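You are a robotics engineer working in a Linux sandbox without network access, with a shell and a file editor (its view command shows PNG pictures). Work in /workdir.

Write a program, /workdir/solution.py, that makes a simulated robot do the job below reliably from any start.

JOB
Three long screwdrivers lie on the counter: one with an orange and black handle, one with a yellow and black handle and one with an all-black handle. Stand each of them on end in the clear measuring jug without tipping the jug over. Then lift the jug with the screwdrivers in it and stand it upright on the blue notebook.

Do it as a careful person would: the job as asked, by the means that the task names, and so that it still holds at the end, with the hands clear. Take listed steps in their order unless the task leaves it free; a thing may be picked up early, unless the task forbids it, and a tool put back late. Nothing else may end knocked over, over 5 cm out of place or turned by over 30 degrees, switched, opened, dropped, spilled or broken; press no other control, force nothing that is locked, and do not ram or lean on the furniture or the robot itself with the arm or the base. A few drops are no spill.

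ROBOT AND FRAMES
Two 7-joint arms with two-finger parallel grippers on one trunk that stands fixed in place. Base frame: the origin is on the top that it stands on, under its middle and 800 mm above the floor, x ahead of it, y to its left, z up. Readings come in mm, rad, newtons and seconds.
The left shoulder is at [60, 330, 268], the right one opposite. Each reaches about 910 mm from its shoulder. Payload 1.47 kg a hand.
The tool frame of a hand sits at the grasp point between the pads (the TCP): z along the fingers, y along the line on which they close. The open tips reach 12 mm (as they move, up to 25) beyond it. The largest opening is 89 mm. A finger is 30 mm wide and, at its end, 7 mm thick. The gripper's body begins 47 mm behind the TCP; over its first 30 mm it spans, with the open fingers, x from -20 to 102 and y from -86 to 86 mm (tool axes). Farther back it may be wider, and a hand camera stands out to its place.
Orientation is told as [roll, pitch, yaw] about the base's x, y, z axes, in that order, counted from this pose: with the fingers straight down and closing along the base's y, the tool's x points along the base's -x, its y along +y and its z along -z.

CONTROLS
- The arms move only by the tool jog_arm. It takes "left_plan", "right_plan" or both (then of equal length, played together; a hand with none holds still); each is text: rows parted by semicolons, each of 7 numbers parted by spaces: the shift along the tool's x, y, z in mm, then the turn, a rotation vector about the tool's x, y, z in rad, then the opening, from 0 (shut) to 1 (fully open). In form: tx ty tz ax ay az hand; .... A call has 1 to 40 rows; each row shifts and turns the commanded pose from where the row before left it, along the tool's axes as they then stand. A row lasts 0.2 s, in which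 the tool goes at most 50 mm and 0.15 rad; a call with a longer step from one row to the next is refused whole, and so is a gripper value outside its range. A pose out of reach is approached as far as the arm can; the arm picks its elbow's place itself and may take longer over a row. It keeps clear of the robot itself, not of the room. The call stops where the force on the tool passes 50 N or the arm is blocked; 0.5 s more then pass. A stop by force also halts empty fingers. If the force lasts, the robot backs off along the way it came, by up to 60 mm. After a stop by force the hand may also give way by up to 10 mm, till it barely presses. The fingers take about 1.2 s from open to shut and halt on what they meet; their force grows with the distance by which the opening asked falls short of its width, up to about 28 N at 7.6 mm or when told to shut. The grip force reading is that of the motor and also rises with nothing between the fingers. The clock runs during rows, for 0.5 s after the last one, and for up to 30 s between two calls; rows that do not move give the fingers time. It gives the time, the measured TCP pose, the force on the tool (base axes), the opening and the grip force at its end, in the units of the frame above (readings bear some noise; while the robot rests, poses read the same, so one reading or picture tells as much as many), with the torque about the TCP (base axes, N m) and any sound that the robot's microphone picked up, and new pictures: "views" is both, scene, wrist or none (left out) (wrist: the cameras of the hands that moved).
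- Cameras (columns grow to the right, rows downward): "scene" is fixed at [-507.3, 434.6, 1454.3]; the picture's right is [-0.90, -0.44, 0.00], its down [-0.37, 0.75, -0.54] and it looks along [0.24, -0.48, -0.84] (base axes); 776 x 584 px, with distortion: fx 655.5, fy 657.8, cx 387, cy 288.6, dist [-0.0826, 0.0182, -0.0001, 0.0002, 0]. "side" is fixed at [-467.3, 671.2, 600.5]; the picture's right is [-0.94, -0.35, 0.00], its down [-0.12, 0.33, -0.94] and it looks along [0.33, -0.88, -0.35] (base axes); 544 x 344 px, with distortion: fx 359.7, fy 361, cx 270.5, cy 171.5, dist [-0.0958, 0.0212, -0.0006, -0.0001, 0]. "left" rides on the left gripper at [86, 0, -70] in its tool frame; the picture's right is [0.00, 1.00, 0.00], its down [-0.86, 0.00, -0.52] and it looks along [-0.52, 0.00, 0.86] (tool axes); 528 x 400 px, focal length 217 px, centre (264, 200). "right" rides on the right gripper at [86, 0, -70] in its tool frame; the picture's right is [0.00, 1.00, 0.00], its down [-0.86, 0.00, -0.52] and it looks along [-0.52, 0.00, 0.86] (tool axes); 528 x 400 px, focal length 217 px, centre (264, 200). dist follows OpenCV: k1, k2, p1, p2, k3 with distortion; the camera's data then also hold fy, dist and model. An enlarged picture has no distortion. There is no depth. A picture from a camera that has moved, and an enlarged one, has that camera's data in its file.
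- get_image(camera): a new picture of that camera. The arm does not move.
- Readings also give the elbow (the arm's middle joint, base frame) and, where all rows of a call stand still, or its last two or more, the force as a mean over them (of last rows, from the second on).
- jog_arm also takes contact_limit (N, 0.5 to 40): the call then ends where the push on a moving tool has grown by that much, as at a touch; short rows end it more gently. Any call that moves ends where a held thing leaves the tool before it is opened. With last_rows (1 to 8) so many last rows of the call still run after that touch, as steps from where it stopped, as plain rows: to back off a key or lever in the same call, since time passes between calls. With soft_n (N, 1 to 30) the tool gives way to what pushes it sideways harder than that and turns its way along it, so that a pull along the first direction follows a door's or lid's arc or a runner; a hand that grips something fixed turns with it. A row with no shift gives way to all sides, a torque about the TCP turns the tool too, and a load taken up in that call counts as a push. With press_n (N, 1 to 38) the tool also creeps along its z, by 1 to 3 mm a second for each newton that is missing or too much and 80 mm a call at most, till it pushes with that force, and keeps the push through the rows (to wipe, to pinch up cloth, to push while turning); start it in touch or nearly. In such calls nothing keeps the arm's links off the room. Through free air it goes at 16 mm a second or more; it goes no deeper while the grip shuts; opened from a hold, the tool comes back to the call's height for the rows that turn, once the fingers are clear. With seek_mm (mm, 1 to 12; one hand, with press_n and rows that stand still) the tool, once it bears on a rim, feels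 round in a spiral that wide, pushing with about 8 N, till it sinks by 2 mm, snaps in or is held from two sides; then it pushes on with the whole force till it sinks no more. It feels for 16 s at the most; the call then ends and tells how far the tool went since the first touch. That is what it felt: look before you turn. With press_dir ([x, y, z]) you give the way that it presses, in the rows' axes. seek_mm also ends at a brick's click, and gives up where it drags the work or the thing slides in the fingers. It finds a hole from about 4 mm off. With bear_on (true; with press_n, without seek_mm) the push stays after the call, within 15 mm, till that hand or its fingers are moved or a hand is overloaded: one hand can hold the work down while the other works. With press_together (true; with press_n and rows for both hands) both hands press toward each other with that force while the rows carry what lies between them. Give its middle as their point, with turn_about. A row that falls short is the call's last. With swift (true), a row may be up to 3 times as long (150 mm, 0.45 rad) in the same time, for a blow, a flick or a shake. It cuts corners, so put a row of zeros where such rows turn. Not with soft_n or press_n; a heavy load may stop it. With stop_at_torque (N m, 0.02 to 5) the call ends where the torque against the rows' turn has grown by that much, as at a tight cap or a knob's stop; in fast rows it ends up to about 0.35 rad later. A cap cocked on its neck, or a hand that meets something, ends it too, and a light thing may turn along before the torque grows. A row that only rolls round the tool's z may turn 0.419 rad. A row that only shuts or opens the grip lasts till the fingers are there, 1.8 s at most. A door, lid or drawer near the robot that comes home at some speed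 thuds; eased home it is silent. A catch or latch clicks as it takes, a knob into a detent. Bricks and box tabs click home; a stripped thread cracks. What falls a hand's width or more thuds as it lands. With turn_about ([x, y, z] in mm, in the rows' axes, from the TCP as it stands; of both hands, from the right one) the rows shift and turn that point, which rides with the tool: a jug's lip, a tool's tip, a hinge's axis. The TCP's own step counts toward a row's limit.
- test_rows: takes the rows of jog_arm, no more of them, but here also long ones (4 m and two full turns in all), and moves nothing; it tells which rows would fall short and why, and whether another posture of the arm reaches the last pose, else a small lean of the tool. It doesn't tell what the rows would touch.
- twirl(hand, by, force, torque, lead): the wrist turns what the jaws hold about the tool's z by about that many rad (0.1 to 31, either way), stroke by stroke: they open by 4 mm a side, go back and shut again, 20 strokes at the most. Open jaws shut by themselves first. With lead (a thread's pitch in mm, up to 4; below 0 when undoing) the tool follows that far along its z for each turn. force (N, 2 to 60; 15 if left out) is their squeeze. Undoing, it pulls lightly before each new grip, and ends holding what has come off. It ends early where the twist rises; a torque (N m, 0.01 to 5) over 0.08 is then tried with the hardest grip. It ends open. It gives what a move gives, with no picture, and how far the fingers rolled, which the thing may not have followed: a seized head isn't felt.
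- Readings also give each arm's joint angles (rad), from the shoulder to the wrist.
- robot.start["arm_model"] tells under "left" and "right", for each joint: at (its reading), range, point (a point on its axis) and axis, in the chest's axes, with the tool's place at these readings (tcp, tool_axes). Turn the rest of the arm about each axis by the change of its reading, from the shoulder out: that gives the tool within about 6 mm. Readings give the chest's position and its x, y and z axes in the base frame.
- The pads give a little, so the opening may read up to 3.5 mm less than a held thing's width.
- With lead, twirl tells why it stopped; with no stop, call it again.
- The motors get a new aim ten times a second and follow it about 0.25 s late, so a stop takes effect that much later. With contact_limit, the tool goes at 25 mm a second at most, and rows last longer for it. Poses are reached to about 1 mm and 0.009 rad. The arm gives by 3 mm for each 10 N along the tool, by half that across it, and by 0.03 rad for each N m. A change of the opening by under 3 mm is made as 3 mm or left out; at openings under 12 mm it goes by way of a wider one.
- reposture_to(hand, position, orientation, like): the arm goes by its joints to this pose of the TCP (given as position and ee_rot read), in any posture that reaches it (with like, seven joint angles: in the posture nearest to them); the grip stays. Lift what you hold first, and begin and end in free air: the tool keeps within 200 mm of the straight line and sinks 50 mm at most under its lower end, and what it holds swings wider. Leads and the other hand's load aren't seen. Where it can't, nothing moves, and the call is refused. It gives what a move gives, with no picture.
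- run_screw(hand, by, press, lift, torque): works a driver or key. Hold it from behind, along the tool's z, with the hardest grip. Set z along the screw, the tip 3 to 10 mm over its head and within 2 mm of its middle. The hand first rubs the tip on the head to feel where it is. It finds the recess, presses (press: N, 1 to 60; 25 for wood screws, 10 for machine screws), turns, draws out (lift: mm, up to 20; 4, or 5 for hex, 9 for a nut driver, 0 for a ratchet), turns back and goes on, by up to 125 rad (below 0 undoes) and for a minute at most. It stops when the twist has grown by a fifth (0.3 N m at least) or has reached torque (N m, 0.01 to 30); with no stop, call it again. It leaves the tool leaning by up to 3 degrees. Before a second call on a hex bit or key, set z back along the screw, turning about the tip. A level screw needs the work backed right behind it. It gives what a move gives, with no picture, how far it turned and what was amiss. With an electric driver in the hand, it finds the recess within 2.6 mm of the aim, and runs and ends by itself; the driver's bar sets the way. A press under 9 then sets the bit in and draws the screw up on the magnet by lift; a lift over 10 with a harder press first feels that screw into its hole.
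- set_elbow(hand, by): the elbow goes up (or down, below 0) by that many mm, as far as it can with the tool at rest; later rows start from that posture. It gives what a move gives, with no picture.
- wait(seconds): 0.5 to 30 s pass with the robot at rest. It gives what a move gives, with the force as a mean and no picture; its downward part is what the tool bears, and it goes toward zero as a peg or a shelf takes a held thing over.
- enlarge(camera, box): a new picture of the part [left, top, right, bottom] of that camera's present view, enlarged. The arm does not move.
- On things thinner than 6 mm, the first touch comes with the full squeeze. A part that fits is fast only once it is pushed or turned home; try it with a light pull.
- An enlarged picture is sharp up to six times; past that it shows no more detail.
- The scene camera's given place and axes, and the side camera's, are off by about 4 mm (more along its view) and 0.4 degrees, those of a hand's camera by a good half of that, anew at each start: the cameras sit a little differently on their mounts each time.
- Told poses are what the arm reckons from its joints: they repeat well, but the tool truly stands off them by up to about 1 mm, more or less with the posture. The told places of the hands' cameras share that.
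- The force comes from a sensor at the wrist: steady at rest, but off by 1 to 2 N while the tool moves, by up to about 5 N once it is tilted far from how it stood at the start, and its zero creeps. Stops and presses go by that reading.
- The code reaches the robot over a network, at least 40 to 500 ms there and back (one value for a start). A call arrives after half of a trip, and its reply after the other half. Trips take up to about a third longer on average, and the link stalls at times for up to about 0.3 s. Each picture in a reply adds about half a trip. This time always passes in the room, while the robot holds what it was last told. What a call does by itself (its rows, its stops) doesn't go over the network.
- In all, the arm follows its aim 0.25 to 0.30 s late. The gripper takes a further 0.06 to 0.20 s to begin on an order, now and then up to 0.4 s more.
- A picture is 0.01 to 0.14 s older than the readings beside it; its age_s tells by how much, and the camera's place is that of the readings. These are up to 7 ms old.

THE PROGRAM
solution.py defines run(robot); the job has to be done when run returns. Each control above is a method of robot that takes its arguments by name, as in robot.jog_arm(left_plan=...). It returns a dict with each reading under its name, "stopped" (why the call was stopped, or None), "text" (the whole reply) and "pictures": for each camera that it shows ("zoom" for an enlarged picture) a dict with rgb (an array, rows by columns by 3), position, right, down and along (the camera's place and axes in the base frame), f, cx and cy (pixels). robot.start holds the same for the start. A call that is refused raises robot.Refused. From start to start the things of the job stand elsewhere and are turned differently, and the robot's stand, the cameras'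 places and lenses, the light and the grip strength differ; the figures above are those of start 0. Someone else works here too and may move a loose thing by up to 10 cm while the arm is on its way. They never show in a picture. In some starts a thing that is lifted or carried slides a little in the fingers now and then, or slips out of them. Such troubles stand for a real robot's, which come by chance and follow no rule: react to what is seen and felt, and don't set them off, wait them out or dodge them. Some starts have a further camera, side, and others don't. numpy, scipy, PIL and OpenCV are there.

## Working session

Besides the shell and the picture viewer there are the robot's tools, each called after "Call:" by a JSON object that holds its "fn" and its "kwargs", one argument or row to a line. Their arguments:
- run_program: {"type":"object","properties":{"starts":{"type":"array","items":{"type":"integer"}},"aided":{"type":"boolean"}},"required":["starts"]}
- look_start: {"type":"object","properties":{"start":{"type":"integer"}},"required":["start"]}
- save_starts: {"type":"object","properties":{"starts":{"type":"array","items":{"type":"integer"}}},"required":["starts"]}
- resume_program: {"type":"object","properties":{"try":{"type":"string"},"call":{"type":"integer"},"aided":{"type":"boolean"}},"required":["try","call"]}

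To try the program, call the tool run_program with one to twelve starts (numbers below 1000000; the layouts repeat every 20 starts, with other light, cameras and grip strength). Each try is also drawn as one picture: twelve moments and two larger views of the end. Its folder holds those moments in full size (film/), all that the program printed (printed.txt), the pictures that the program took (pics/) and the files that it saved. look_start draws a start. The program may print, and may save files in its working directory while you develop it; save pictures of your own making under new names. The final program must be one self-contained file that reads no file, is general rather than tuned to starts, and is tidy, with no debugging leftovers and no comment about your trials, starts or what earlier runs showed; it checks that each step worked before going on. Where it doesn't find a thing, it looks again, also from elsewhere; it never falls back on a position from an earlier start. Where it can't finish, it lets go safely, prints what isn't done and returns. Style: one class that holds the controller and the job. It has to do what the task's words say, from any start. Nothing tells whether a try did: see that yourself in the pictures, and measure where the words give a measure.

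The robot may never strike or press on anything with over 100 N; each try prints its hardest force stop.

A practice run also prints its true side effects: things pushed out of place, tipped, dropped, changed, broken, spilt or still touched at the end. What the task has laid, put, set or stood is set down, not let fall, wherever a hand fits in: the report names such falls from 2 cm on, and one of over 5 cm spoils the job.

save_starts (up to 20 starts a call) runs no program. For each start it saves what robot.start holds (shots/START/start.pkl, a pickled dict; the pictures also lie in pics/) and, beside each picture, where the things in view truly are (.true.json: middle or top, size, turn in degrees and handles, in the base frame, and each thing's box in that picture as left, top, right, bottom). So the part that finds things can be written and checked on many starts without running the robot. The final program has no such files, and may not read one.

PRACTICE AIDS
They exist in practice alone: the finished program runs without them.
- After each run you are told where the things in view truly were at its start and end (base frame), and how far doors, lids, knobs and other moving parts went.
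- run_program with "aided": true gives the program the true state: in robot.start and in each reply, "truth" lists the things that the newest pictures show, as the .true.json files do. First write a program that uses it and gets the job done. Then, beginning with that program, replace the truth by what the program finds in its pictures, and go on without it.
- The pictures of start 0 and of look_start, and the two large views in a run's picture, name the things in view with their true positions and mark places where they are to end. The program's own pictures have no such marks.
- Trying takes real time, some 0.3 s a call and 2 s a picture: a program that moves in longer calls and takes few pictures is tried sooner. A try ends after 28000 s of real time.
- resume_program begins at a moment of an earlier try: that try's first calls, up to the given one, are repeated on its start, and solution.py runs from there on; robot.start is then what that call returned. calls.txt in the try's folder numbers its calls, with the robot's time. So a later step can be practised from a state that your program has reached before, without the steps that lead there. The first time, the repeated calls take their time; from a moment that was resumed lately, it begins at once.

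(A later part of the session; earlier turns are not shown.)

Call:
{"fn": "run_program", "kwargs": {
  "starts": [0,3,6,7,10,12,16,19],
  "aided": true
}}

```text
start 0: the program ran to its end; ended at 358 s after 195 calls; force stops 0; side effects: none; picture: runs/006_start0/film.png
truly, at the start (base frame, mm): cross screwdriver middle [-320.0, -220.0, 15.0], turned 0.0 degrees; measuring jug middle [-470.0, -516.0, 73.0], turned 0.0 degrees; flat screwdriver middle [-326.0, -359.0, 15.0], turned -96.0 degrees; nut driver middle [-111.0, -377.0, 15.0], turned -26.0 degrees; notebook middle [-660.0, -620.0, 7.0], turned 178.0 degrees
truly, at the end (base frame, mm): cross screwdriver middle [-116.0, -402.0, 15.0], turned -2.0 degrees; measuring jug middle [-470.0, -516.0, 73.0], turned 0.0 degrees; flat screwdriver middle [-467.0, -490.0, 103.0], turned -162.0 degrees; nut driver middle [-500.0, -519.0, 108.0], turned 37.0 degrees; notebook middle [-660.0, -620.0, 7.0], turned 178.0 degrees; test lamp cord middle [-190.0, -98.0, 24.0]; test lamp's white plug middle [-211.0, -39.0, 19.0], turned 145.0 degrees; 60 watt test bulb middle [-480.0, -100.0, 96.0], turned 0.0 degrees; test lamp middle [-480.0, -100.0, 34.0], turned 0.0 degrees
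truly, parts that move: left counter socket switch turns from -11 (shut) to 11 (open) degrees: -11 at the start, -11 to -11 on the way, -11 at the end; right counter socket switch turns from -11 (shut) to 11 (open) degrees: -11 at the start, -11 to -11 on the way, -11 at the end
Setback: the yellow screwdriver has moved.
Setback: the hand meets something at the yellow screwdriver.
Setback: the orange screwdriver has moved.
Setback: the orange screwdriver has moved.
Setback: the orange screwdriver has moved.
Setback: the orange screwdriver has moved.
Setback: the orange screwdriver has moved.
Setback: the orange screwdriver meets something above the jug's floor.
Setback: the orange screwdriver meets something above the jug's floor.
Not done: the orange screwdriver does not stand in the jug; the yellow screwdriver does not stand in the jug; the jug does not stand on the notebook.
calls 195 clock 358.2 real 560

start 3: the program ran to its end; ended at 524 s after 309 calls; force stops 0; side effects: none; picture: runs/006_start3/film.png
truly, at the start (base frame, mm): cross screwdriver middle [320.0, 220.0, 15.0], turned -180.0 degrees; measuring jug middle [520.0, 405.0, 73.0], turned -90.0 degrees; flat screwdriver middle [295.0, 305.0, 15.0], turned -8.0 degrees; nut driver middle [60.0, 491.0, 15.0], turned 149.0 degrees; notebook middle [621.0, 714.0, 7.0], turned -74.0 degrees; 60 watt test bulb middle [480.0, 100.0, 96.0], turned -180.0 degrees; shut inverter's cover screw middle [210.0, -190.0, 146.0], turned -90.0 degrees; test lamp's white plug middle [211.0, 39.0, 19.0], turned -35.0 degrees; test lamp cord middle [190.0, 98.0, 24.0]; shut inverter's mains plug middle [211.0, -71.0, 19.0], turned 173.0 degrees; test lamp middle [480.0, 100.0, 34.0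], turned -180.0 degrees; shut inverter power switch middle [171.0, -230.0, 109.0], turned to -11.0 degrees (shut -11.0, open 11.0); counter test board fuse middle [610.0, 162.0, 70.0], turned -90.0 degrees
truly, at the end (base frame, mm): cross screwdriver middle [524.0, 420.0, 94.0], turned 153.0 degrees; measuring jug middle [520.0, 406.0, 73.0], turned -90.0 degrees; flat screwdriver middle [513.0, 425.0, 110.0], turned 93.0 degrees; nut driver middle [60.0, 491.0, 15.0], turned 149.0 degrees; notebook middle [621.0, 714.0, 7.0], turned -74.0 degrees; test lamp cord middle [190.0, 98.0, 24.0]; test lamp's white plug middle [211.0, 39.0, 19.0], turned -35.0 degrees; 60 watt test bulb middle [480.0, 100.0, 96.0], turned -180.0 degrees
truly, parts that move: shut inverter power switch turns from -11 (shut) to 11 (open) degrees: -11 at the start, -11 to -11 on the way, -11 at the end; left counter socket switch turns from -11 (shut) to 11 (open) degrees: -11 at the start, -11 to -11 on the way, -11 at the end; right counter socket switch turns from -11 (shut) to 11 (open) degrees: -11 at the start, -11 to -11 on the way, -11 at the end; shut inverter charge rate switch turns from -11 (shut) to 11 (open) degrees: -11 at the start, -11 to -11 on the way, -11 at the end
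Setback: the yellow screwdriver meets something above the jug's floor.
Setback: the yellow screwdriver meets something above the jug's floor.
Setback: the yellow screwdriver is not seen in the jug.
Setback: the black screwdriver has moved.
Setback: the left arm finds no way.
Setback: the black screwdriver is not between the fingers.
Setback: the black screwdriver is not between the fingers.
Setback: the yellow is not found.
Setback: the black screwdriver has moved.
Setback: the black screwdriver has moved.
Setback: the yellow is not found.
Setback: the yellow is not found.
Setback: the black screwdriver is not between the fingers.
Not done: the yellow screwdriver does not stand in the jug; the black screwdriver does not stand in the jug; the jug does not stand on the notebook.
calls 309 clock 523.7 real 809

start 6: the program ran to its end; ended at 623 s after 310 calls; force stops 0; side effects: none; picture: runs/006_start6/film.png
truly, at the start (base frame, mm): cross screwdriver middle [362.0, -295.0, 15.0], turned 102.0 degrees; measuring jug middle [520.0, 5.0, 73.0], turned -90.0 degrees; flat screwdriver middle [175.0, -89.0, 15.0], turned 0.0 degrees; nut driver middle [336.0, 86.0, 15.0], turned 32.0 degrees; notebook middle [592.0, 267.0, 7.0], turned -170.0 degrees; 60 watt test bulb middle [480.0, -300.0, 96.0], turned 180.0 degrees; counter test board fuse middle [610.0, -238.0, 70.0], turned -90.0 degrees; test lamp middle [480.0, -300.0, 34.0], turned 180.0 degrees
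truly, at the end (base frame, mm): cross screwdriver middle [522.0, 16.0, 94.0], turned 120.0 degrees; measuring jug middle [520.0, 5.0, 73.0], turned -90.0 degrees; flat screwdriver middle [515.0, 28.0, 110.0], turned 57.0 degrees; nut driver middle [544.0, 29.0, 113.0], turned -163.0 degrees; notebook middle [592.0, 267.0, 7.0], turned -170.0 degrees
truly, parts that move: right counter socket switch turns from -11 (shut) to 11 (open) degrees: -11 at the start, -11 to -11 on the way, -11 at the end; left counter socket switch turns from -11 (shut) to 11 (open) degrees: -11 at the start, -11 to -11 on the way, -11 at the end
Setback: the black screwdriver has moved.
Setback: the yellow screwdriver is not seen in the jug.
Setback: the yellow is not found.
Setback: the yellow is not found.
Setback: the yellow is not found.
Setback: the yellow is not found.
Setback: the yellow is not found.
Setback: stopped (right hand): the arm was blocked; the commanded pose is now the measured one.
Not done: the yellow screwdriver does not stand in the jug; the jug does not stand on the notebook.
calls 310 clock 622.5 real 838

start 7: the program ran to its end; ended at 331 s after 190 calls; force stops 0; side effects: none; picture: runs/006_start7/film.png
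truly, at the start (base frame, mm): cross screwdriver middle [261.0, 53.0, 15.0], turned -170.0 degrees; measuring jug middle [520.0, 305.0, 73.0], turned -90.0 degrees; flat screwdriver middle [163.0, 227.0, 15.0], turned -11.0 degrees; nut driver middle [90.0, 506.0, 15.0], turned -65.0 degrees; notebook middle [615.0, 582.0, 7.0], turned -74.0 degrees; 60 watt test bulb middle [480.0, 0.0, 96.0], turned 180.0 degrees; test lamp cord middle [335.0, -22.0, 6.0]; test lamp's white plug middle [211.0, -61.0, 19.0], turned -161.0 degrees; test lamp middle [480.0, 0.0, 34.0], turned 180.0 degrees; counter test board fuse middle [610.0, 62.0, 70.0], turned -90.0 degrees; shut inverter's mains plug middle [211.0, -171.0, 19.0], turned 173.0 degrees
truly, at the end (base frame, mm): cross screwdriver middle [525.0, 327.0, 92.0], turned -175.0 degrees; measuring jug middle [520.0, 305.0, 73.0], turned -90.0 degrees; flat screwdriver middle [163.0, 227.0, 15.0], turned -11.0 degrees; nut driver middle [90.0, 506.0, 15.0], turned -65.0 degrees; notebook middle [615.0, 582.0, 7.0], turned -74.0 degrees; test lamp's white plug middle [211.0, -61.0, 19.0], turned -161.0 degrees; shut inverter's mains plug middle [211.0, -171.0, 19.0], turned 173.0 degrees; test lamp cord middle [335.0, -22.0, 6.0]; screwdriver drawer middle [106.0, -149.0, -147.0], slid to 0.0 (shut 0.0, open 360.0); 60 watt test bulb middle [480.0, 0.0, 96.0], turned 180.0 degrees; test lamp middle [480.0, 0.0, 34.0], turned 180.0 degrees; shut inverter power switch middle [171.0, -330.0, 109.0], turned to -11.0 degrees (shut -11.0, open 11.0); shut inverter charge rate switch middle [171.0, -510.0, 109.0], turned to -11.0 degrees (shut -11.0, open 11.0); shut inverter middle [340.0, -420.0, 76.0], turned -90.0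 degrees; shut inverter's cover middle [324.0, -420.0, 88.0], turned -90.0 degrees; red wing nut middle [270.0, -792.0, 229.0], turned -90.0 degrees
truly, parts that move: shut inverter charge rate switch turns from -11 (shut) to 11 (open) degrees: -11 at the start, -11 to -11 on the way, -11 at the end; screwdriver drawer slides from 0 (shut) to 360 (open) mm: 0 at the start, 0 to 0 on the way, 0 at the end; left counter socket switch turns from -11 (shut) to 11 (open) degrees: -11 at the start, -11 to -11 on the way, -11 at the end; right counter socket switch turns from -11 (shut) to 11 (open) degrees: -11 at the start, -11 to -11 on the way, -11 at the end; shut inverter power switch turns from -11 (shut) to 11 (open) degrees: -11 at the start, -11 to -11 on the way, -11 at the end
Setback: the orange screwdriver has moved.
Setback: the left arm finds no way.
Setback: the left arm finds no way.
Setback: the black screwdriver has moved.
Setback: the black screwdriver has moved.
Setback: the left arm finds no way.
Setback: the left arm finds no way.
Setback: the black screwdriver has moved.
Setback: the black screwdriver has moved.
Setback: the left arm finds no way.
Setback: the left arm finds no way.
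Setback: the black screwdriver has moved.
Setback: the black screwdriver has moved.
Setback: the left arm finds no way.
Not done: the yellow screwdriver does not stand in the jug; the black screwdriver does not stand in the jug; the jug does not stand on the notebook.
calls 190 clock 330.6 real 476

start 10: the program ran to its end; ended at 246 s after 122 calls; force stops 0; side effects: none; picture: runs/006_start10/film.png
truly, at the start (base frame, mm): cross screwdriver middle [314.0, 45.0, 15.0], turned -98.0 degrees; measuring jug middle [504.0, 124.0, 73.0], turned -3.0 degrees; flat screwdriver middle [139.0, 156.0, 15.0], turned 36.0 degrees; nut driver middle [370.0, 257.0, 15.0], turned -19.0 degrees; notebook middle [578.0, 476.0, 7.0], turned 51.0 degrees; 60 watt test bulb middle [480.0, -100.0, 96.0], turned 180.0 degrees; counter test board fuse middle [610.0, -38.0, 70.0], turned -90.0 degrees; test lamp middle [480.0, -100.0, 34.0], turned 180.0 degrees; test lamp cord middle [350.0, -154.0, 5.0]; test lamp's white plug middle [198.0, -142.0, 19.0], turned -142.0 degrees
truly, at the end (base frame, mm): cross screwdriver middle [595.0, 471.0, 114.0], turned 145.0 degrees; measuring jug middle [595.0, 483.0, 86.0], turned 0.0 degrees; flat screwdriver middle [572.0, 474.0, 107.0], turned 53.0 degrees; nut driver middle [557.0, 508.0, 124.0], turned -11.0 degrees; notebook middle [578.0, 476.0, 7.0], turned 51.0 degrees; shut inverter's cover middle [324.0, -520.0, 88.0], turned -90.0 degrees; shut inverter's cover screw middle [209.0, -390.0, 146.0], turned -90.0 degrees; shut inverter's cover screw middle [439.0, -650.0, 146.0], turned -90.0 degrees; shut inverter power switch middle [171.0, -430.0, 109.0], turned to -11.0 degrees (shut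 -11.0, open 11.0); shut inverter middle [340.0, -520.0, 76.0], turned -90.0 degrees; pen middle [660.0, 230.0, 5.0], turned -10.0 degrees; shut inverter fuse cap middle [478.0, -620.0, 83.0], turned -90.0 degrees; red wing nut middle [270.0, -892.0, 229.0], turned -90.0 degrees; black wing nut middle [370.0, -892.0, 229.0], turned -90.0 degrees; shut inverter's red lead middle [444.0, -668.0, 9.0]; open inverter's cover screw middle [673.0, 103.0, 10.0], turned 180.0 degrees
truly, parts that move: shut inverter power switch turns from -11 (shut) to 11 (open) degrees: -11 at the start, -11 to -11 on the way, -11 at the end
Done.
calls 122 clock 242.0 real 371

start 12: the program ran to its end; ended at 343 s after 201 calls; force stops 0; side effects: none; picture: runs/006_start12/film.png
truly, at the start (base frame, mm): cross screwdriver middle [294.0, 216.0, 15.0], turned 38.0 degrees; measuring jug middle [449.0, 463.0, 73.0], turned -146.0 degrees; flat screwdriver middle [136.0, 420.0, 15.0], turned 180.0 degrees; nut driver middle [432.0, 618.0, 15.0], turned 178.0 degrees; notebook middle [660.0, 620.0, 7.0], turned -2.0 degrees; 60 watt test bulb middle [480.0, 100.0, 96.0], turned -180.0 degrees; shut inverter's cover screw middle [209.0, -190.0, 146.0], turned -90.0 degrees; test lamp's white plug middle [211.0, 39.0, 19.0], turned -37.0 degrees; test lamp cord middle [187.0, 91.0, 24.0]; shut inverter's mains plug middle [210.0, -71.0, 19.0], turned 173.0 degrees; shut inverter power switch middle [171.0, -230.0, 109.0], turned to -11.0 degrees (shut -11.0, open 11.0); test lamp middle [480.0, 100.0, 34.0], turned -180.0 degrees
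truly, at the end (base frame, mm): cross screwdriver middle [462.0, 475.0, 94.0], turned -105.0 degrees; measuring jug middle [449.0, 463.0, 73.0], turned -146.0 degrees; flat screwdriver middle [482.0, 471.0, 105.0], turned 164.0 degrees; nut driver middle [432.0, 618.0, 15.0], turned 178.0 degrees; notebook middle [660.0, 620.0, 7.0], turned -2.0 degrees; red wing nut middle [270.0, -692.0, 229.0], turned -90.0 degrees; black wing nut middle [370.0, -692.0, 229.0], turned -90.0 degrees; pen middle [660.0, 430.0, 5.0], turned -10.0 degrees; shut inverter's cover screw middle [209.0, -450.0, 146.0], turned -90.0 degrees; orange vent cap of cell 4 middle [278.0, -775.0, 212.0], turned -90.0 degrees; orange vent cap of cell 1 middle [362.0, -775.0, 212.0], turned -90.0 degrees; shut inverter charge rate switch middle [171.0, -410.0, 109.0], turned to -11.0 degrees (shut -11.0, open 11.0); orange vent cap of cell 5 middle [278.0, -830.0, 212.0], turned -90.0 degrees; orange vent cap of cell 2 middle [362.0, -830.0, 212.0], turned -90.0 degrees; shut inverter's cover middle [324.0, -320.0, 88.0], turned -90.0 degrees; blue test battery middle [320.0, -790.0, 117.0], turned -90.0 degrees
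truly, parts that move: shut inverter power switch turns from -11 (shut) to 11 (open) degrees: -11 at the start, -11 to -11 on the way, -11 at the end; shut inverter charge rate switch turns from -11 (shut) to 11 (open) degrees: -11 at the start, -11 to -11 on the way, -11 at the end; screwdriver drawer slides from 0 (shut) to 360 (open) mm: 0 at the start, 0 to 0 on the way, 0 at the end; left counter socket switch turns from -11 (shut) to 11 (open) degrees: -11 at the start, -11 to -11 on the way, -11 at the end; right counter socket switch turns from -11 (shut) to 11 (open) degrees: -11 at the start, -11 to -11 on the way, -11 at the end
Setback: the black screwdriver has moved.
Setback: the black screwdriver has moved.
Setback: the yellow screwdriver has moved.
Setback: the orange screwdriver has moved.
Setback: the orange screwdriver has moved.
Setback: the black screwdriver has moved.
Setback: the black screwdriver has moved.
Setback: the black screwdriver has moved.
Setback: the black screwdriver has moved.
Setback: the black screwdriver has moved.
Not done: the black screwdriver does not stand in the jug; the jug does not stand on the notebook.
calls 201 clock 342.8 real 531

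start 16: the program ran to its end; ended at 261 s after 155 calls; force stops 0; side effects: none; picture: runs/006_start16/film.png
truly, at the start (base frame, mm): cross screwdriver middle [287.0, -225.0, 16.0], turned 18.0 degrees; measuring jug middle [447.0, 46.0, 73.0], turned 173.0 degrees; flat screwdriver middle [229.0, -106.0, 15.0], turned 5.0 degrees; nut driver middle [359.0, 298.0, 15.0], turned 44.0 degrees; notebook middle [618.0, 250.0, 7.0], turned 121.0 degrees; 60 watt test bulb middle [480.0, -300.0, 96.0], turned 180.0 degrees; counter test board fuse middle [610.0, -238.0, 70.0], turned -90.0 degrees
truly, at the end (base frame, mm): cross screwdriver middle [618.0, 242.0, 104.0], turned 79.0 degrees; measuring jug middle [602.0, 246.0, 86.0], turned -157.0 degrees; flat screwdriver middle [590.0, 258.0, 113.0], turned 20.0 degrees; nut driver middle [637.0, 243.0, 125.0], turned 153.0 degrees; notebook middle [618.0, 250.0, 7.0], turned 121.0 degrees; pen middle [660.0, 30.0, 5.0], turned -10.0 degrees; open inverter's cover screw middle [673.0, -97.0, 10.0], turned 180.0 degrees; open inverter's cover screw middle [647.0, -119.0, 10.0], turned -140.0 degrees; steel screw dish middle [660.0, -130.0, 11.0], turned -90.0 degrees
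Setback: the black screwdriver has moved.
Done.
calls 155 clock 258.4 real 412

start 19: the program ran to its end; ended at 304 s after 184 calls; force stops 0; side effects: none; picture: runs/006_start19/film.png
truly, at the start (base frame, mm): cross screwdriver middle [305.0, 66.0, 11.0], turned 16.0 degrees; measuring jug middle [520.0, 305.0, 73.0], turned -90.0 degrees; flat screwdriver middle [194.0, 190.0, 15.0], turned -167.0 degrees; nut driver middle [194.0, 603.0, 15.0], turned 129.0 degrees; notebook middle [580.0, 567.0, 7.0], turned 80.0 degrees; 60 watt test bulb middle [480.0, 0.0, 96.0], turned 180.0 degrees; test lamp cord middle [337.0, -23.0, 7.0]; test lamp's white plug middle [211.0, -61.0, 19.0], turned 15.0 degrees; test lamp middle [480.0, 0.0, 34.0], turned 180.0 degrees; counter test board fuse middle [610.0, 62.0, 70.0], turned -90.0 degrees; shut inverter's mains plug middle [211.0, -171.0, 19.0], turned 169.0 degrees
truly, at the end (base frame, mm): cross screwdriver middle [589.0, 562.0, 103.0], turned 163.0 degrees; measuring jug middle [580.0, 556.0, 86.0], turned -89.0 degrees; flat screwdriver middle [564.0, 562.0, 109.0], turned 59.0 degrees; nut driver middle [576.0, 610.0, 128.0], turned -127.0 degrees; notebook middle [580.0, 567.0, 7.0], turned 80.0 degrees; shut inverter's cover screw middle [439.0, -550.0, 146.0], turned -90.0 degrees; shut inverter's cover middle [324.0, -420.0, 88.0], turned -90.0 degrees; black wing nut middle [370.0, -792.0, 229.0], turned -90.0 degrees; shut inverter middle [340.0, -420.0, 76.0], turned -90.0 degrees; shut inverter's cover screw middle [210.0, -290.0, 146.0], turned -90.0 degrees; shut inverter fuse cap middle [479.0, -520.0, 83.0], turned -90.0 degrees; orange vent cap of cell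 4 middle [278.0, -875.0, 212.0], turned -90.0 degrees; orange vent cap of cell 1 middle [362.0, -875.0, 212.0], turned -90.0 degrees; shut inverter's red lug middle [204.0, -640.0, 5.0], turned -180.0 degrees; shut inverter's black lug middle [204.0, -695.0, 5.0], turned 180.0 degrees; shut inverter's red lead middle [444.0, -568.0, 9.0]
truly, parts that move: left counter socket switch turns from -11 (shut) to 11 (open) degrees: -11 at the start, -11 to -11 on the way, -11 at the end
Setback: the yellow screwdriver has moved.
Setback: the yellow screwdriver has moved.
Setback: the orange screwdriver has moved.
Setback: the black screwdriver meets something above the jug's floor.
Done.
calls 184 clock 300.9 real 545
```

```bash
cd /workdir
for s in 0 12 7; do echo "== $s"; grep -E "^   lying|SETBACK|STOP|in tool|held" runs/006_start$s/log.txt | grep -v "lim 1.5" | sed -E 's/vs belief \[[a-z]+/vs [/; s/ +/ /g; s/\.( |\])/\1/g; s/SETBACK [A-Za-z]+/SB/' | cut -c1-150 | head -42; done
```

```text
== 0
 lying 14 1.00 [yellow grip [ 1 4 -0] tip [ 1 4 -0] ] vs [ grip [ 4 -5 -0] tip [ 7 -5 -0] ]
SB('the yellow screwdriver has moved')
 lying 27 1.00 [yellow grip [ 0 3 -0] tip [ 1 3 -0] ] vs [ grip [-2 3 -0] tip [-1 2 -0] ]
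29 jog r pick_up/glide [-318 -292 52] gap 62.2 F [-0.2, 0.1, 1.5] T [0.01, -0.03, 0.01] rows 7 lim 5 STOP stopped in row 3 (right hand): the force on 
SB('the hand meets something at the yellow screwdriver')
 lying 42 0.39 [orange grip [ 7 1 -0] tip [ 7 -5 -0] ] vs [ grip [ 1 5 -0] tip [ 1 4 -0] ]
 lying 45 0.37 [orange grip [19 1 -0] tip [19 2 -0] ] vs [ grip [ 1 5 -0] tip [ 1 4 -0] ]
SB('the orange screwdriver has moved')
 lying 59 0.41 [orange grip [ 9 0 -0] tip [ 9 -4 -0] ] vs [ grip [-0 4 -0] tip [-0 3 -0] ]
SB('the orange screwdriver has moved')
 lying 72 0.91 [black grip [-2 2 -0] tip [-1 3 -0] ] vs [ grip [-4 0 -0] tip [-1 5 -0] ]
 lying 75 0.75 [black grip [-2 -1 -0] tip [-2 -1 -0] ] vs [ grip [-4 0 -0] tip [-1 5 -0] ]
 held [black grip [-1 -1 3] tip [-2 -1 3] ]
 in tool -42.0 -0.0 3.0 [95 -0 31] belief [-38 0 4] [95 0 31]
 lying 98 1.00 [yellow grip [-1 4 -0] tip [-5 2 -0] ] vs [ grip [-1 5 -0] tip [-3 4 -0] ]
 lying 101 0.74 [yellow grip [-1 2 -0] tip [-3 1 -0] ] vs [ grip [-1 5 -0] tip [-3 4 -0] ]
 held [yellow grip [-0 -1 4] tip [-0 2 5] ]
 in tool -39.0 -0.0 6.0 [96 -1 30] belief [-34 0 6] [95 0 31]
 lying 125 0.38 [orange grip [ 7 2 -0] tip [ 7 -4 -0] ] vs [ grip [ 1 5 -0] tip [ 1 5 -0] ]
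 lying 128 0.36 [orange grip [19 1 -0] tip [19 3 -0] ] vs [ grip [ 1 5 -0] tip [ 1 5 -0] ]
SB('the orange screwdriver has moved')
 lying 136 0.40 [orange grip [ 7 2 -0] tip [ 7 -4 -0] ] vs [ grip [ 0 4 -0] tip [ 0 5 -0] ]
 lying 139 0.38 [orange grip [19 1 -0] tip [19 2 -0] ] vs [ grip [ 0 4 -0] tip [ 0 5 -0] ]
SB('the orange screwdriver has moved')
 lying 147 0.39 [orange grip [11 -0 -0] tip [11 3 -0] ] vs [ grip [ 0 5 -0] tip [ 0 3 -0] ]
SB('the orange screwdriver has moved')
 lying 156 0.87 [orange grip [-2 -1 -0] tip [-2 -2 -0] ] vs [ grip [ 1 -6 -0] tip [ 2 -4 -0] ]
 lying 159 0.70 [orange grip [-1 0 -0] tip [-1 -3 -0] ] vs [ grip [ 1 -6 -0] tip [ 2 -4 -0] ]
 held [orange grip [-0 -0 -3] tip [-7 -5 -4] ]
 in tool -29.0 -2.0 17.0 [99 6 15] belief [-32 -0 15] [99 0 16]
169 jog r stand_in_jug/glide [-514 -522 213] gap 33.7 F [0.5, 0.0, 0.0] T [0.05, 0.12, 0.06] rows 22 lim 4 STOP stopped in row 21 (right hand): the fo
SB("the orange screwdriver meets something above the jug's floor")
 held [orange grip [ 0 -1 -2] tip [ 4 -4 -3] ]
 in tool -29.0 -1.0 15.0 [99 3 17] belief [-32 -0 15] [99 0 16]
188 jog r stand_in_jug/glide [-472 -521 221] gap 33.3 F [0.6, 0.7, 1.3] T [0.1, -0.08, 0.03] rows 22 lim 4 STOP stopped in row 20 (right hand): the fo
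SB("the orange screwdriver meets something above the jug's floor")
193 jog r lay_down/glide [-192 -400 36] gap 33.3 F [0.0, 0.6, 0.4] T [-0.02, -0.02, 0.03] rows 15 lim 2 STOP stopped in row 14 (right hand): the force
== 12
 lying 13 0.76 [black grip [-7 -3 -0] tip [-7 -2 -0] ] vs [ grip [-0 1 -0] tip [-0 -3 -0] ]
 lying 16 0.57 [black grip [-18 -1 -0] tip [-18 -0 -0] ] vs [ grip [-0 1 -0] tip [-0 -3 -0] ]
SB('the black screwdriver has moved')
 lying 29 0.73 [black grip [-6 -3 -0] tip [-6 -1 -0] ] vs [ grip [-2 -2 -0] tip [-2 -0 -0] ]
 lying 32 0.59 [black grip [-17 -1 -0] tip [-17 -2 -0] ] vs [ grip [-2 -2 -0] tip [-2 -0 -0] ]
SB('the black screwdriver has moved')
 lying 47 0.53 [yellow grip [-6 -3 -0] tip [-6 -3 -0] ] vs [ grip [-1 2 -0] tip [-1 4 -0] ]
 lying 50 0.11 [yellow grip [ 17 -13 -0] tip [-311 -17 -0] ] vs [ grip [-1 2 -0] tip [-1 4 -0] ]
SB('the yellow screwdriver has moved')
 lying 66 0.79 [yellow grip [-2 2 -0] tip [-2 3 -0] ] vs [ grip [-1 2 -0] tip [-1 -1 -0] ]
 lying 69 0.70 [yellow grip [-1 1 -0] tip [-1 1 -0] ] vs [ grip [-1 2 -0] tip [-1 -1 -0] ]
 held [yellow grip [ 2 0 -3] tip [-1 5 -1] ]
 in tool -32.0 -1.0 12.0 [89 3 45] belief [-32 -0 8] [88 -0 47]
 lying 95 0.65 [orange grip [ 3 5 -0] tip [ 4 3 -0] ] vs [ grip [-0 0 -0] tip [ 1 -1 -0] ]
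 lying 98 0.36 [orange grip [10 9 -0] tip [ 8 11 -0] ] vs [ grip [-0 0 -0] tip [ 1 -1 -0] ]
SB('the orange screwdriver has moved')
 lying 106 0.60 [orange grip [ 7 4 -0] tip [ 5 6 -0] ] vs [ grip [ 0 -2 -0] tip [-2 0 -0] ]
SB('the orange screwdriver has moved')
 lying 116 0.75 [black grip [-5 -2 -0] tip [-5 -2 -0] ] vs [ grip [-1 0 -0] tip [-1 -3 -0] ]
 lying 119 0.59 [black grip [-15 -2 -0] tip [-15 -1 -0] ] vs [ grip [-1 0 -0] tip [-1 -3 -0] ]
SB('the black screwdriver has moved')
 lying 129 0.75 [black grip [-6 -3 -0] tip [-6 -3 -0] ] vs [ grip [-2 -2 -0] tip [-2 2 -0] ]
 lying 132 0.56 [black grip [-15 -1 -0] tip [-15 -3 -0] ] vs [ grip [-2 -2 -0] tip [-2 2 -0] ]
SB('the black screwdriver has moved')
 lying 145 0.64 [orange grip [ 4 4 -0] tip [ 1 7 -0] ] vs [ grip [ 1 1 -0] tip [ 2 0 -0] ]
 lying 148 0.16 [orange grip [ 7 -4 -0] tip [-8 19 -0] ] vs [ grip [ 1 1 -0] tip [ 2 0 -0] ]
 held [orange grip [-0 1 -2] tip [ 0 0 -2] ]
 in tool 36.0 -1.0 11.0 [-95 0 31] belief [37 0 10] [-95 0 31]
 lying 175 0.56 [black grip [-0 -1 -0] tip [-0 -3 -0] ] vs [ grip [-1 -1 -0] tip [-1 -4 -0] ]
 lying 178 0.57 [black grip [-16 -3 -0] tip [-16 0 -0] ] vs [ grip [-1 -1 -0] tip [-1 -4 -0] ]
SB('the black screwdriver has moved')
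 lying 186 0.58 [black grip [-1 -3 -0] tip [-1 -1 -0] ] vs [ grip [-3 -1 -0] tip [-3 -3 -0] ]
 lying 189 0.52 [black grip [-27 -0 -0] tip [-27 -2 -0] ] vs [ grip [-3 -1 -0] tip [-3 -3 -0] ]
SB('the black screwdriver has moved')
 lying 197 0.59 [black grip [-6 -3 -0] tip [-6 -2 -0] ] vs [ grip [-4 -2 -0] tip [-4 -4 -0] ]
 lying 200 0.55 [black grip [-27 -2 -0] tip [-27 -1 -0] ] vs [ grip [-4 -2 -0] tip [-4 -4 -0] ]
SB('the black screwdriver has moved')
== 7
 lying 13 0.58 [orange grip [-3 1 7] tip [ -3 10 -15] ] vs [ grip [-2 1 7] tip [ -3 13 -15] ]
 lying 16 0.11 [orange grip [43 -6 7] tip [-252 -84 -15] ] vs [ grip [-2 1 7] tip [ -3 13 -15] ]
SB('the orange screwdriver has moved')
 lying 30 0.63 [orange grip [-4 3 7] tip [ -5 13 -15] ] vs [ grip [-4 2 7] tip [ -4 14 -15] ]
 lying 33 0.54 [orange grip [-7 2 7] tip [ -8 12 -15] ] vs [ grip [-4 2 7] tip [ -4 14 -15] ]
 held [orange grip [-7 -1 -1] tip [ 6 17 -5] ]
 in tool -23.0 -4.0 1.0 [90 9 42] belief [-30 0 12] [95 0 31]
SB('the left arm finds no way')
SB('the left arm finds no way')
 lying 80 0.81 [black grip [ 3 -5 -0] tip [ 8 -3 -0] ] vs [ grip [ 1 2 -0] tip [ 1 2 -0] ]
 lying 83 0.62 [black grip [ 5 -9 -0] tip [ 5 -8 -0] ] vs [ grip [ 1 2 -0] tip [ 1 2 -0] ]
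SB('the black screwdriver has moved')
 lying 93 0.79 [black grip [ 1 -2 -0] tip [ 2 -2 -0] ] vs [ grip [-1 1 -0] tip [-1 1 -0] ]
 lying 96 0.49 [black grip [ 4 -7 -0] tip [ 6 -6 -0] ] vs [ grip [-1 1 -0] tip [-1 1 -0] ]
SB('the black screwdriver has moved')
SB('the left arm finds no way')
SB('the left arm finds no way')
 lying 118 0.79 [black grip [-0 -1 -0] tip [ 3 1 -0] ] vs [ grip [-0 2 -0] tip [-1 2 -0] ]
 lying 121 0.59 [black grip [ 4 -8 -0] tip [ 6 -7 -0] ] vs [ grip [-0 2 -0] tip [-1 2 -0] ]
SB('the black screwdriver has moved')
 lying 130 0.80 [black grip [ 1 -1 -0] tip [ 2 -1 -0] ] vs [ grip [ 1 1 -0] tip [ 2 2 -0] ]
 lying 133 0.57 [black grip [ 4 -8 -0] tip [ 5 -7 -0] ] vs [ grip [ 1 1 -0] tip [ 2 2 -0] ]
SB('the black screwdriver has moved')
SB('the left arm finds no way')
SB('the left arm finds no way')
 lying 161 0.80 [black grip [ 0 -1 -0] tip [ 5 1 -0] ] vs [ grip [-0 2 -0] tip [ 2 3 -0] ]
 lying 164 0.54 [black grip [ 5 -8 -0] tip [ 5 -8 -0] ] vs [ grip [-0 2 -0] tip [ 2 3 -0] ]
SB('the black screwdriver has moved')
 lying 174 0.80 [black grip [ 2 -1 -0] tip [ 2 -0 -0] ] vs [ grip [-0 -1 -0] tip [-0 -1 -0] ]
 lying 177 0.52 [black grip [ 5 -8 -0] tip [ 5 -8 -0] ] vs [ grip [-0 -1 -0] tip [-0 -1 -0] ]
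SB('the black screwdriver has moved')
SB('the left arm finds no way')
```

```bash
cd /workdir && cat src/1_head.py
```

```text
"""Stand three screwdrivers in the measuring jug, then stand the jug on the notebook.

Things are found by fitting their shapes to the pictures. Each screwdriver is taken near the butt, lowered
tip first until it touches the jug's floor, and left leaning on the rim. The jug is then pinched at a free
part of its wall and carried low. All moves are planned against a sphere model of the robot and a height
map of the counter. Lengths are in mm, angles in rad, and poses are 4 x 4 matrices in the base frame.
"""
import itertools

import cv2
import numpy as np
from scipy import ndimage, signal
from scipy.spatial.transform import Rotation

UP = np.array([0.0, 0.0, 1.0])
HANDS = ("left", "right")
NO_SPHERES = np.zeros((0, 4))

# The robot. Capsules are (end, end, radius); the arm's are given per link for the right arm at zero
# joint angles, from the shoulder. The left arm is its mirror image.
TOOL_AT_REST = np.diag([-1.0, 1.0, -1.0])
FULL_GAP = 89.0
CAMERA_IN_TOOL = np.array([86.0, 0.0, -70.0])
JOINT_LEVERS = np.array([600.0, 600.0, 450.0, 500.0, 250.0, 300.0, 150.0])
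LINK_CAPSULES = {
    0: [((0, 0, -232), (0, 0, -110), 48), ((-55, 0, -243), (-80, 0, -243), 24)],
    1: [((0, 0, -75), (0, 0, 0), 50), ((0, 30, 0), (0, 30, 0), 52)],
    2: [((0, 75, 0), (0, 80, 100), 50), ((0, 40, 108), (0, 0, 115), 50), ((0, 0, 150), (0, 0, 190), 48)],
    3: [((10, 0, 225), (20, 0, 260), 47), ((52, 0, 293), (52, 0, 293), 47)],
    4: [((52, -34, 293), (52, -68, 293), 47), ((32, -67, 316), (-25, -65, 385), 46),
        ((-25, -32, 392), (-25, 0, 400), 45), ((-25, 0, 440), (-25, 0, 480), 44)],
    5: [((-25, -15, 505), (-25, -58, 575), 40), ((-25, -60, 605), (-25, -62, 635), 40)],
    6: [((-25, 0, 635), (-101, 0, 630), 44), ((-101, 0, 660), (-101, 0, 720), 42)],
}
MAST_CAPSULES = [((0, 0, 25), (0, 0, 60), 50), ((-90, 0, 100), (50, 0, 100), 40), ((0, 0, 100), (-162, 0, 695), 26),
                 ((-162, 0, 695), (-164, 0, 860), 30), ((-190, -50, 865), (-190, 50, 865), 60)]
HAND_BODY = np.array([(0, -24, -72, 29), (0, 24, -72, 29), (0, 0, -70, 27), (0, -20, -100, 33), (0, 20, -100, 33),
                      (0, -14, -128, 35), (0, 14, -128, 35), (0, -45, -166, 13), (0, 45, -166, 13),
                      (-45, 0, -92, 22), (-45, 0, -112, 22), (45, 0, -115, 10), (62, 0, -102, 10),
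                      (86, 0, -84, 21)], float)
FINGER_SPHERES = 18
SELF_MARGIN = 8.0
ARM_MARGIN = 12.0
TRAVEL_MARGIN = 25.0

# The things. A screwdriver's pose is (butt, unit axis towards the tip); stations are counted from the butt.
DRIVERS = {
    "orange": {"length": 204.0, "shaft": 3.0, "end": 3.0, "station": 32.0},
    "yellow": {"length": 214.0, "shaft": 3.0, "end": 3.0, "station": 36.0},
    "black": {"length": 229.0, "shaft": 4.5, "end": 7.0, "station": 40.0},
}
HANDLE_PROFILE = ([0, 4, 10, 45, 80, 100, 106], [7, 13, 16.5, 16.5, 13, 13, 9])
LYING_HEIGHT, HANDLE_SPHERES = 15.5, 7
# The jug's pose is (x, y, direction of its handle, height of its foot).
JUG_HEIGHT, JUG_FLOOR, RIM_RADIUS, FOOT_RADIUS = 145.0, 3.0, 59.0, 49.0
JUG_CAPSULES = [((68, 0, 127), (88, 0, 125), 12), ((93, 0, 112), (93, 0, 42), 12),
                ((-56, -20, 141), (-68, 0, 141), 5), ((-56, 20, 141), (-68, 0, 141), 5)]
NOTEBOOK_HALF, NOTEBOOK_TOP = np.array([77.5, 105.0]), 13.0

# The map of the room.
CELL, MAP_HALF, MAP_TOP, FLAT_CLUTTER = 10.0, 1100.0, 200.0, 20.0
END_WALL_GAP = 85.0

# Matches that count as seen.
SEEN_DRIVER, SEEN_STANDING, SEEN_JUG, SEEN_NOTEBOOK = 0.42, 0.3, 0.33, 0.55

# The hand's openings, and how the job is done.
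PICK_GAPS, RELEASE_GAP, PINCH_GAP = (62.0, 48.0), 54.0, 28.0
HOVER, CARRY_HEIGHT, PINCH_DEPTH = 85.0, 36.0, 10.0


def unit(vectors):
    vectors = np.asarray(vectors, float)
    return vectors / np.maximum(np.linalg.norm(vectors, axis=-1, keepdims=True), 1e-9)


def heading(angles):
    angles = np.asarray(angles, float)
    return np.stack([np.cos(angles), np.sin(angles), np.zeros_like(angles)], -1)


def bearing(vectors):
    return np.arctan2(vectors[..., 1], vectors[..., 0])


def angle_between(a, b):
    return np.abs((a - b + np.pi) % (2 * np.pi) - np.pi)


def lattice(*values):
    return np.array(list(itertools.product(*values)), float)


def ramp(values, zero, one):
    return np.clip((values - zero) / (one - zero), 0.0, 1.0)


def make_pose(origin, z_axis, x_hint):
    """Poses with the given z axes and with x axes as near to the hints as can be."""
    origin, z_axis, x_hint = np.broadcast_arrays(origin, unit(z_axis), x_hint)
    y_axis = unit(np.cross(z_axis, x_hint))
    pose = np.zeros(origin.shape[:-1] + (4, 4))
    pose[..., :3, :] = np.stack([np.cross(y_axis, z_axis), y_axis, z_axis, origin], -1)
    pose[..., 3, 3] = 1.0
    return pose


def shifted(pose, shift):
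    pose = np.array(pose)
    pose[..., :3, 3] += shift
    return pose


def placed(pose, spheres):
    """Spheres (x, y, z, radius), given in a pose's frame, in the frame that the pose is given in."""
    centres = spheres[:, :3] @ np.swapaxes(pose[..., :3, :3], -1, -2) + pose[..., None, :3, 3]
    return np.concatenate([centres, np.broadcast_to(spheres[:, 3:], centres.shape[:-1] + (1,))], -1)


def carried(pose, driver):
    """A screwdriver's butt and axis, given in a pose's frame, in the frame that the pose is given in."""
    return pose[:3, :3] @ driver[0] + pose[:3, 3], pose[:3, :3] @ driver[1]


def capsule_spheres(capsules):
    rows = []
    for start, end, radius in capsules:
        count = int(np.ceil(np.linalg.norm(np.subtract(end, start)) / (0.9 * radius + 3))) + 1
        rows += [(*centre, radius) for centre in np.linspace(start, end, count)]
    return np.array(rows)


def sphere_gaps(spheres, others):
    """The distance from each sphere's surface to the nearest surface among the others."""
    spheres, others = spheres.astype(np.float32), others.astype(np.float32)
    a, b = spheres[..., :3], others[..., :3]
    squares = a @ (-2 * np.swapaxes(b, -1, -2)) + (a * a).sum(-1)[..., None] + (b * b).sum(-1)[..., None, :]
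    return (np.sqrt(np.abs(squares)) - others[..., None, :, 3]).min(-1, initial=1e3) - spheres[..., 3]


def refine(score, guess, steps, rounds=6):
    """Climb from a guess to the nearest peak of a score that takes many parameter rows at once."""
    offsets = lattice(*[(0, -1, 1)] * len(guess)) * steps
    for _ in range(rounds):
        for _ in range(3):
            values = score(guess + offsets)
            guess = guess + offsets[values.argmax()]
            if values.argmax() == 0:
                break
        offsets = offsets * 0.55
    return values.max(), guess


class NoWay(RuntimeError):
    pass


class ScrewdriverJob:
    """The controller and the job. A step that fails raises RuntimeError and is tried anew by its caller."""

    def __init__(self, robot):
        self.robot = robot
        self.readings = dict(robot.start)
        self.random = np.random.default_rng(0)
        self.arms = {hand: self.read_arm(hand) for hand in HANDS}
        self.opening = {hand: FULL_GAP for hand in HANDS}
        self.load = {hand: NO_SPHERES for hand in HANDS}
        self.lying, self.standing = {}, {}
        self.jug = self.notebook = self.held = None
        self.scene_error = np.zeros(2)
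        self.setbacks = dict.fromkeys([*DRIVERS, "jug"], 0)
        scene = robot.start["pictures"]["scene"]
        self.focus = scene["position"] - scene["along"] * scene["position"][2] / scene["along"][2]
        ticks = np.arange(-MAP_HALF, MAP_HALF + 1, CELL)
        self.cells = lattice(ticks, ticks, [0]).reshape(len(ticks), len(ticks), 3)
        self.heights = np.full(self.cells.shape[:2], MAP_TOP)
        self.counter = np.zeros(self.cells.shape[:2], bool)
        self.extent = self.clutter_distance = None
        self.walls = []
```

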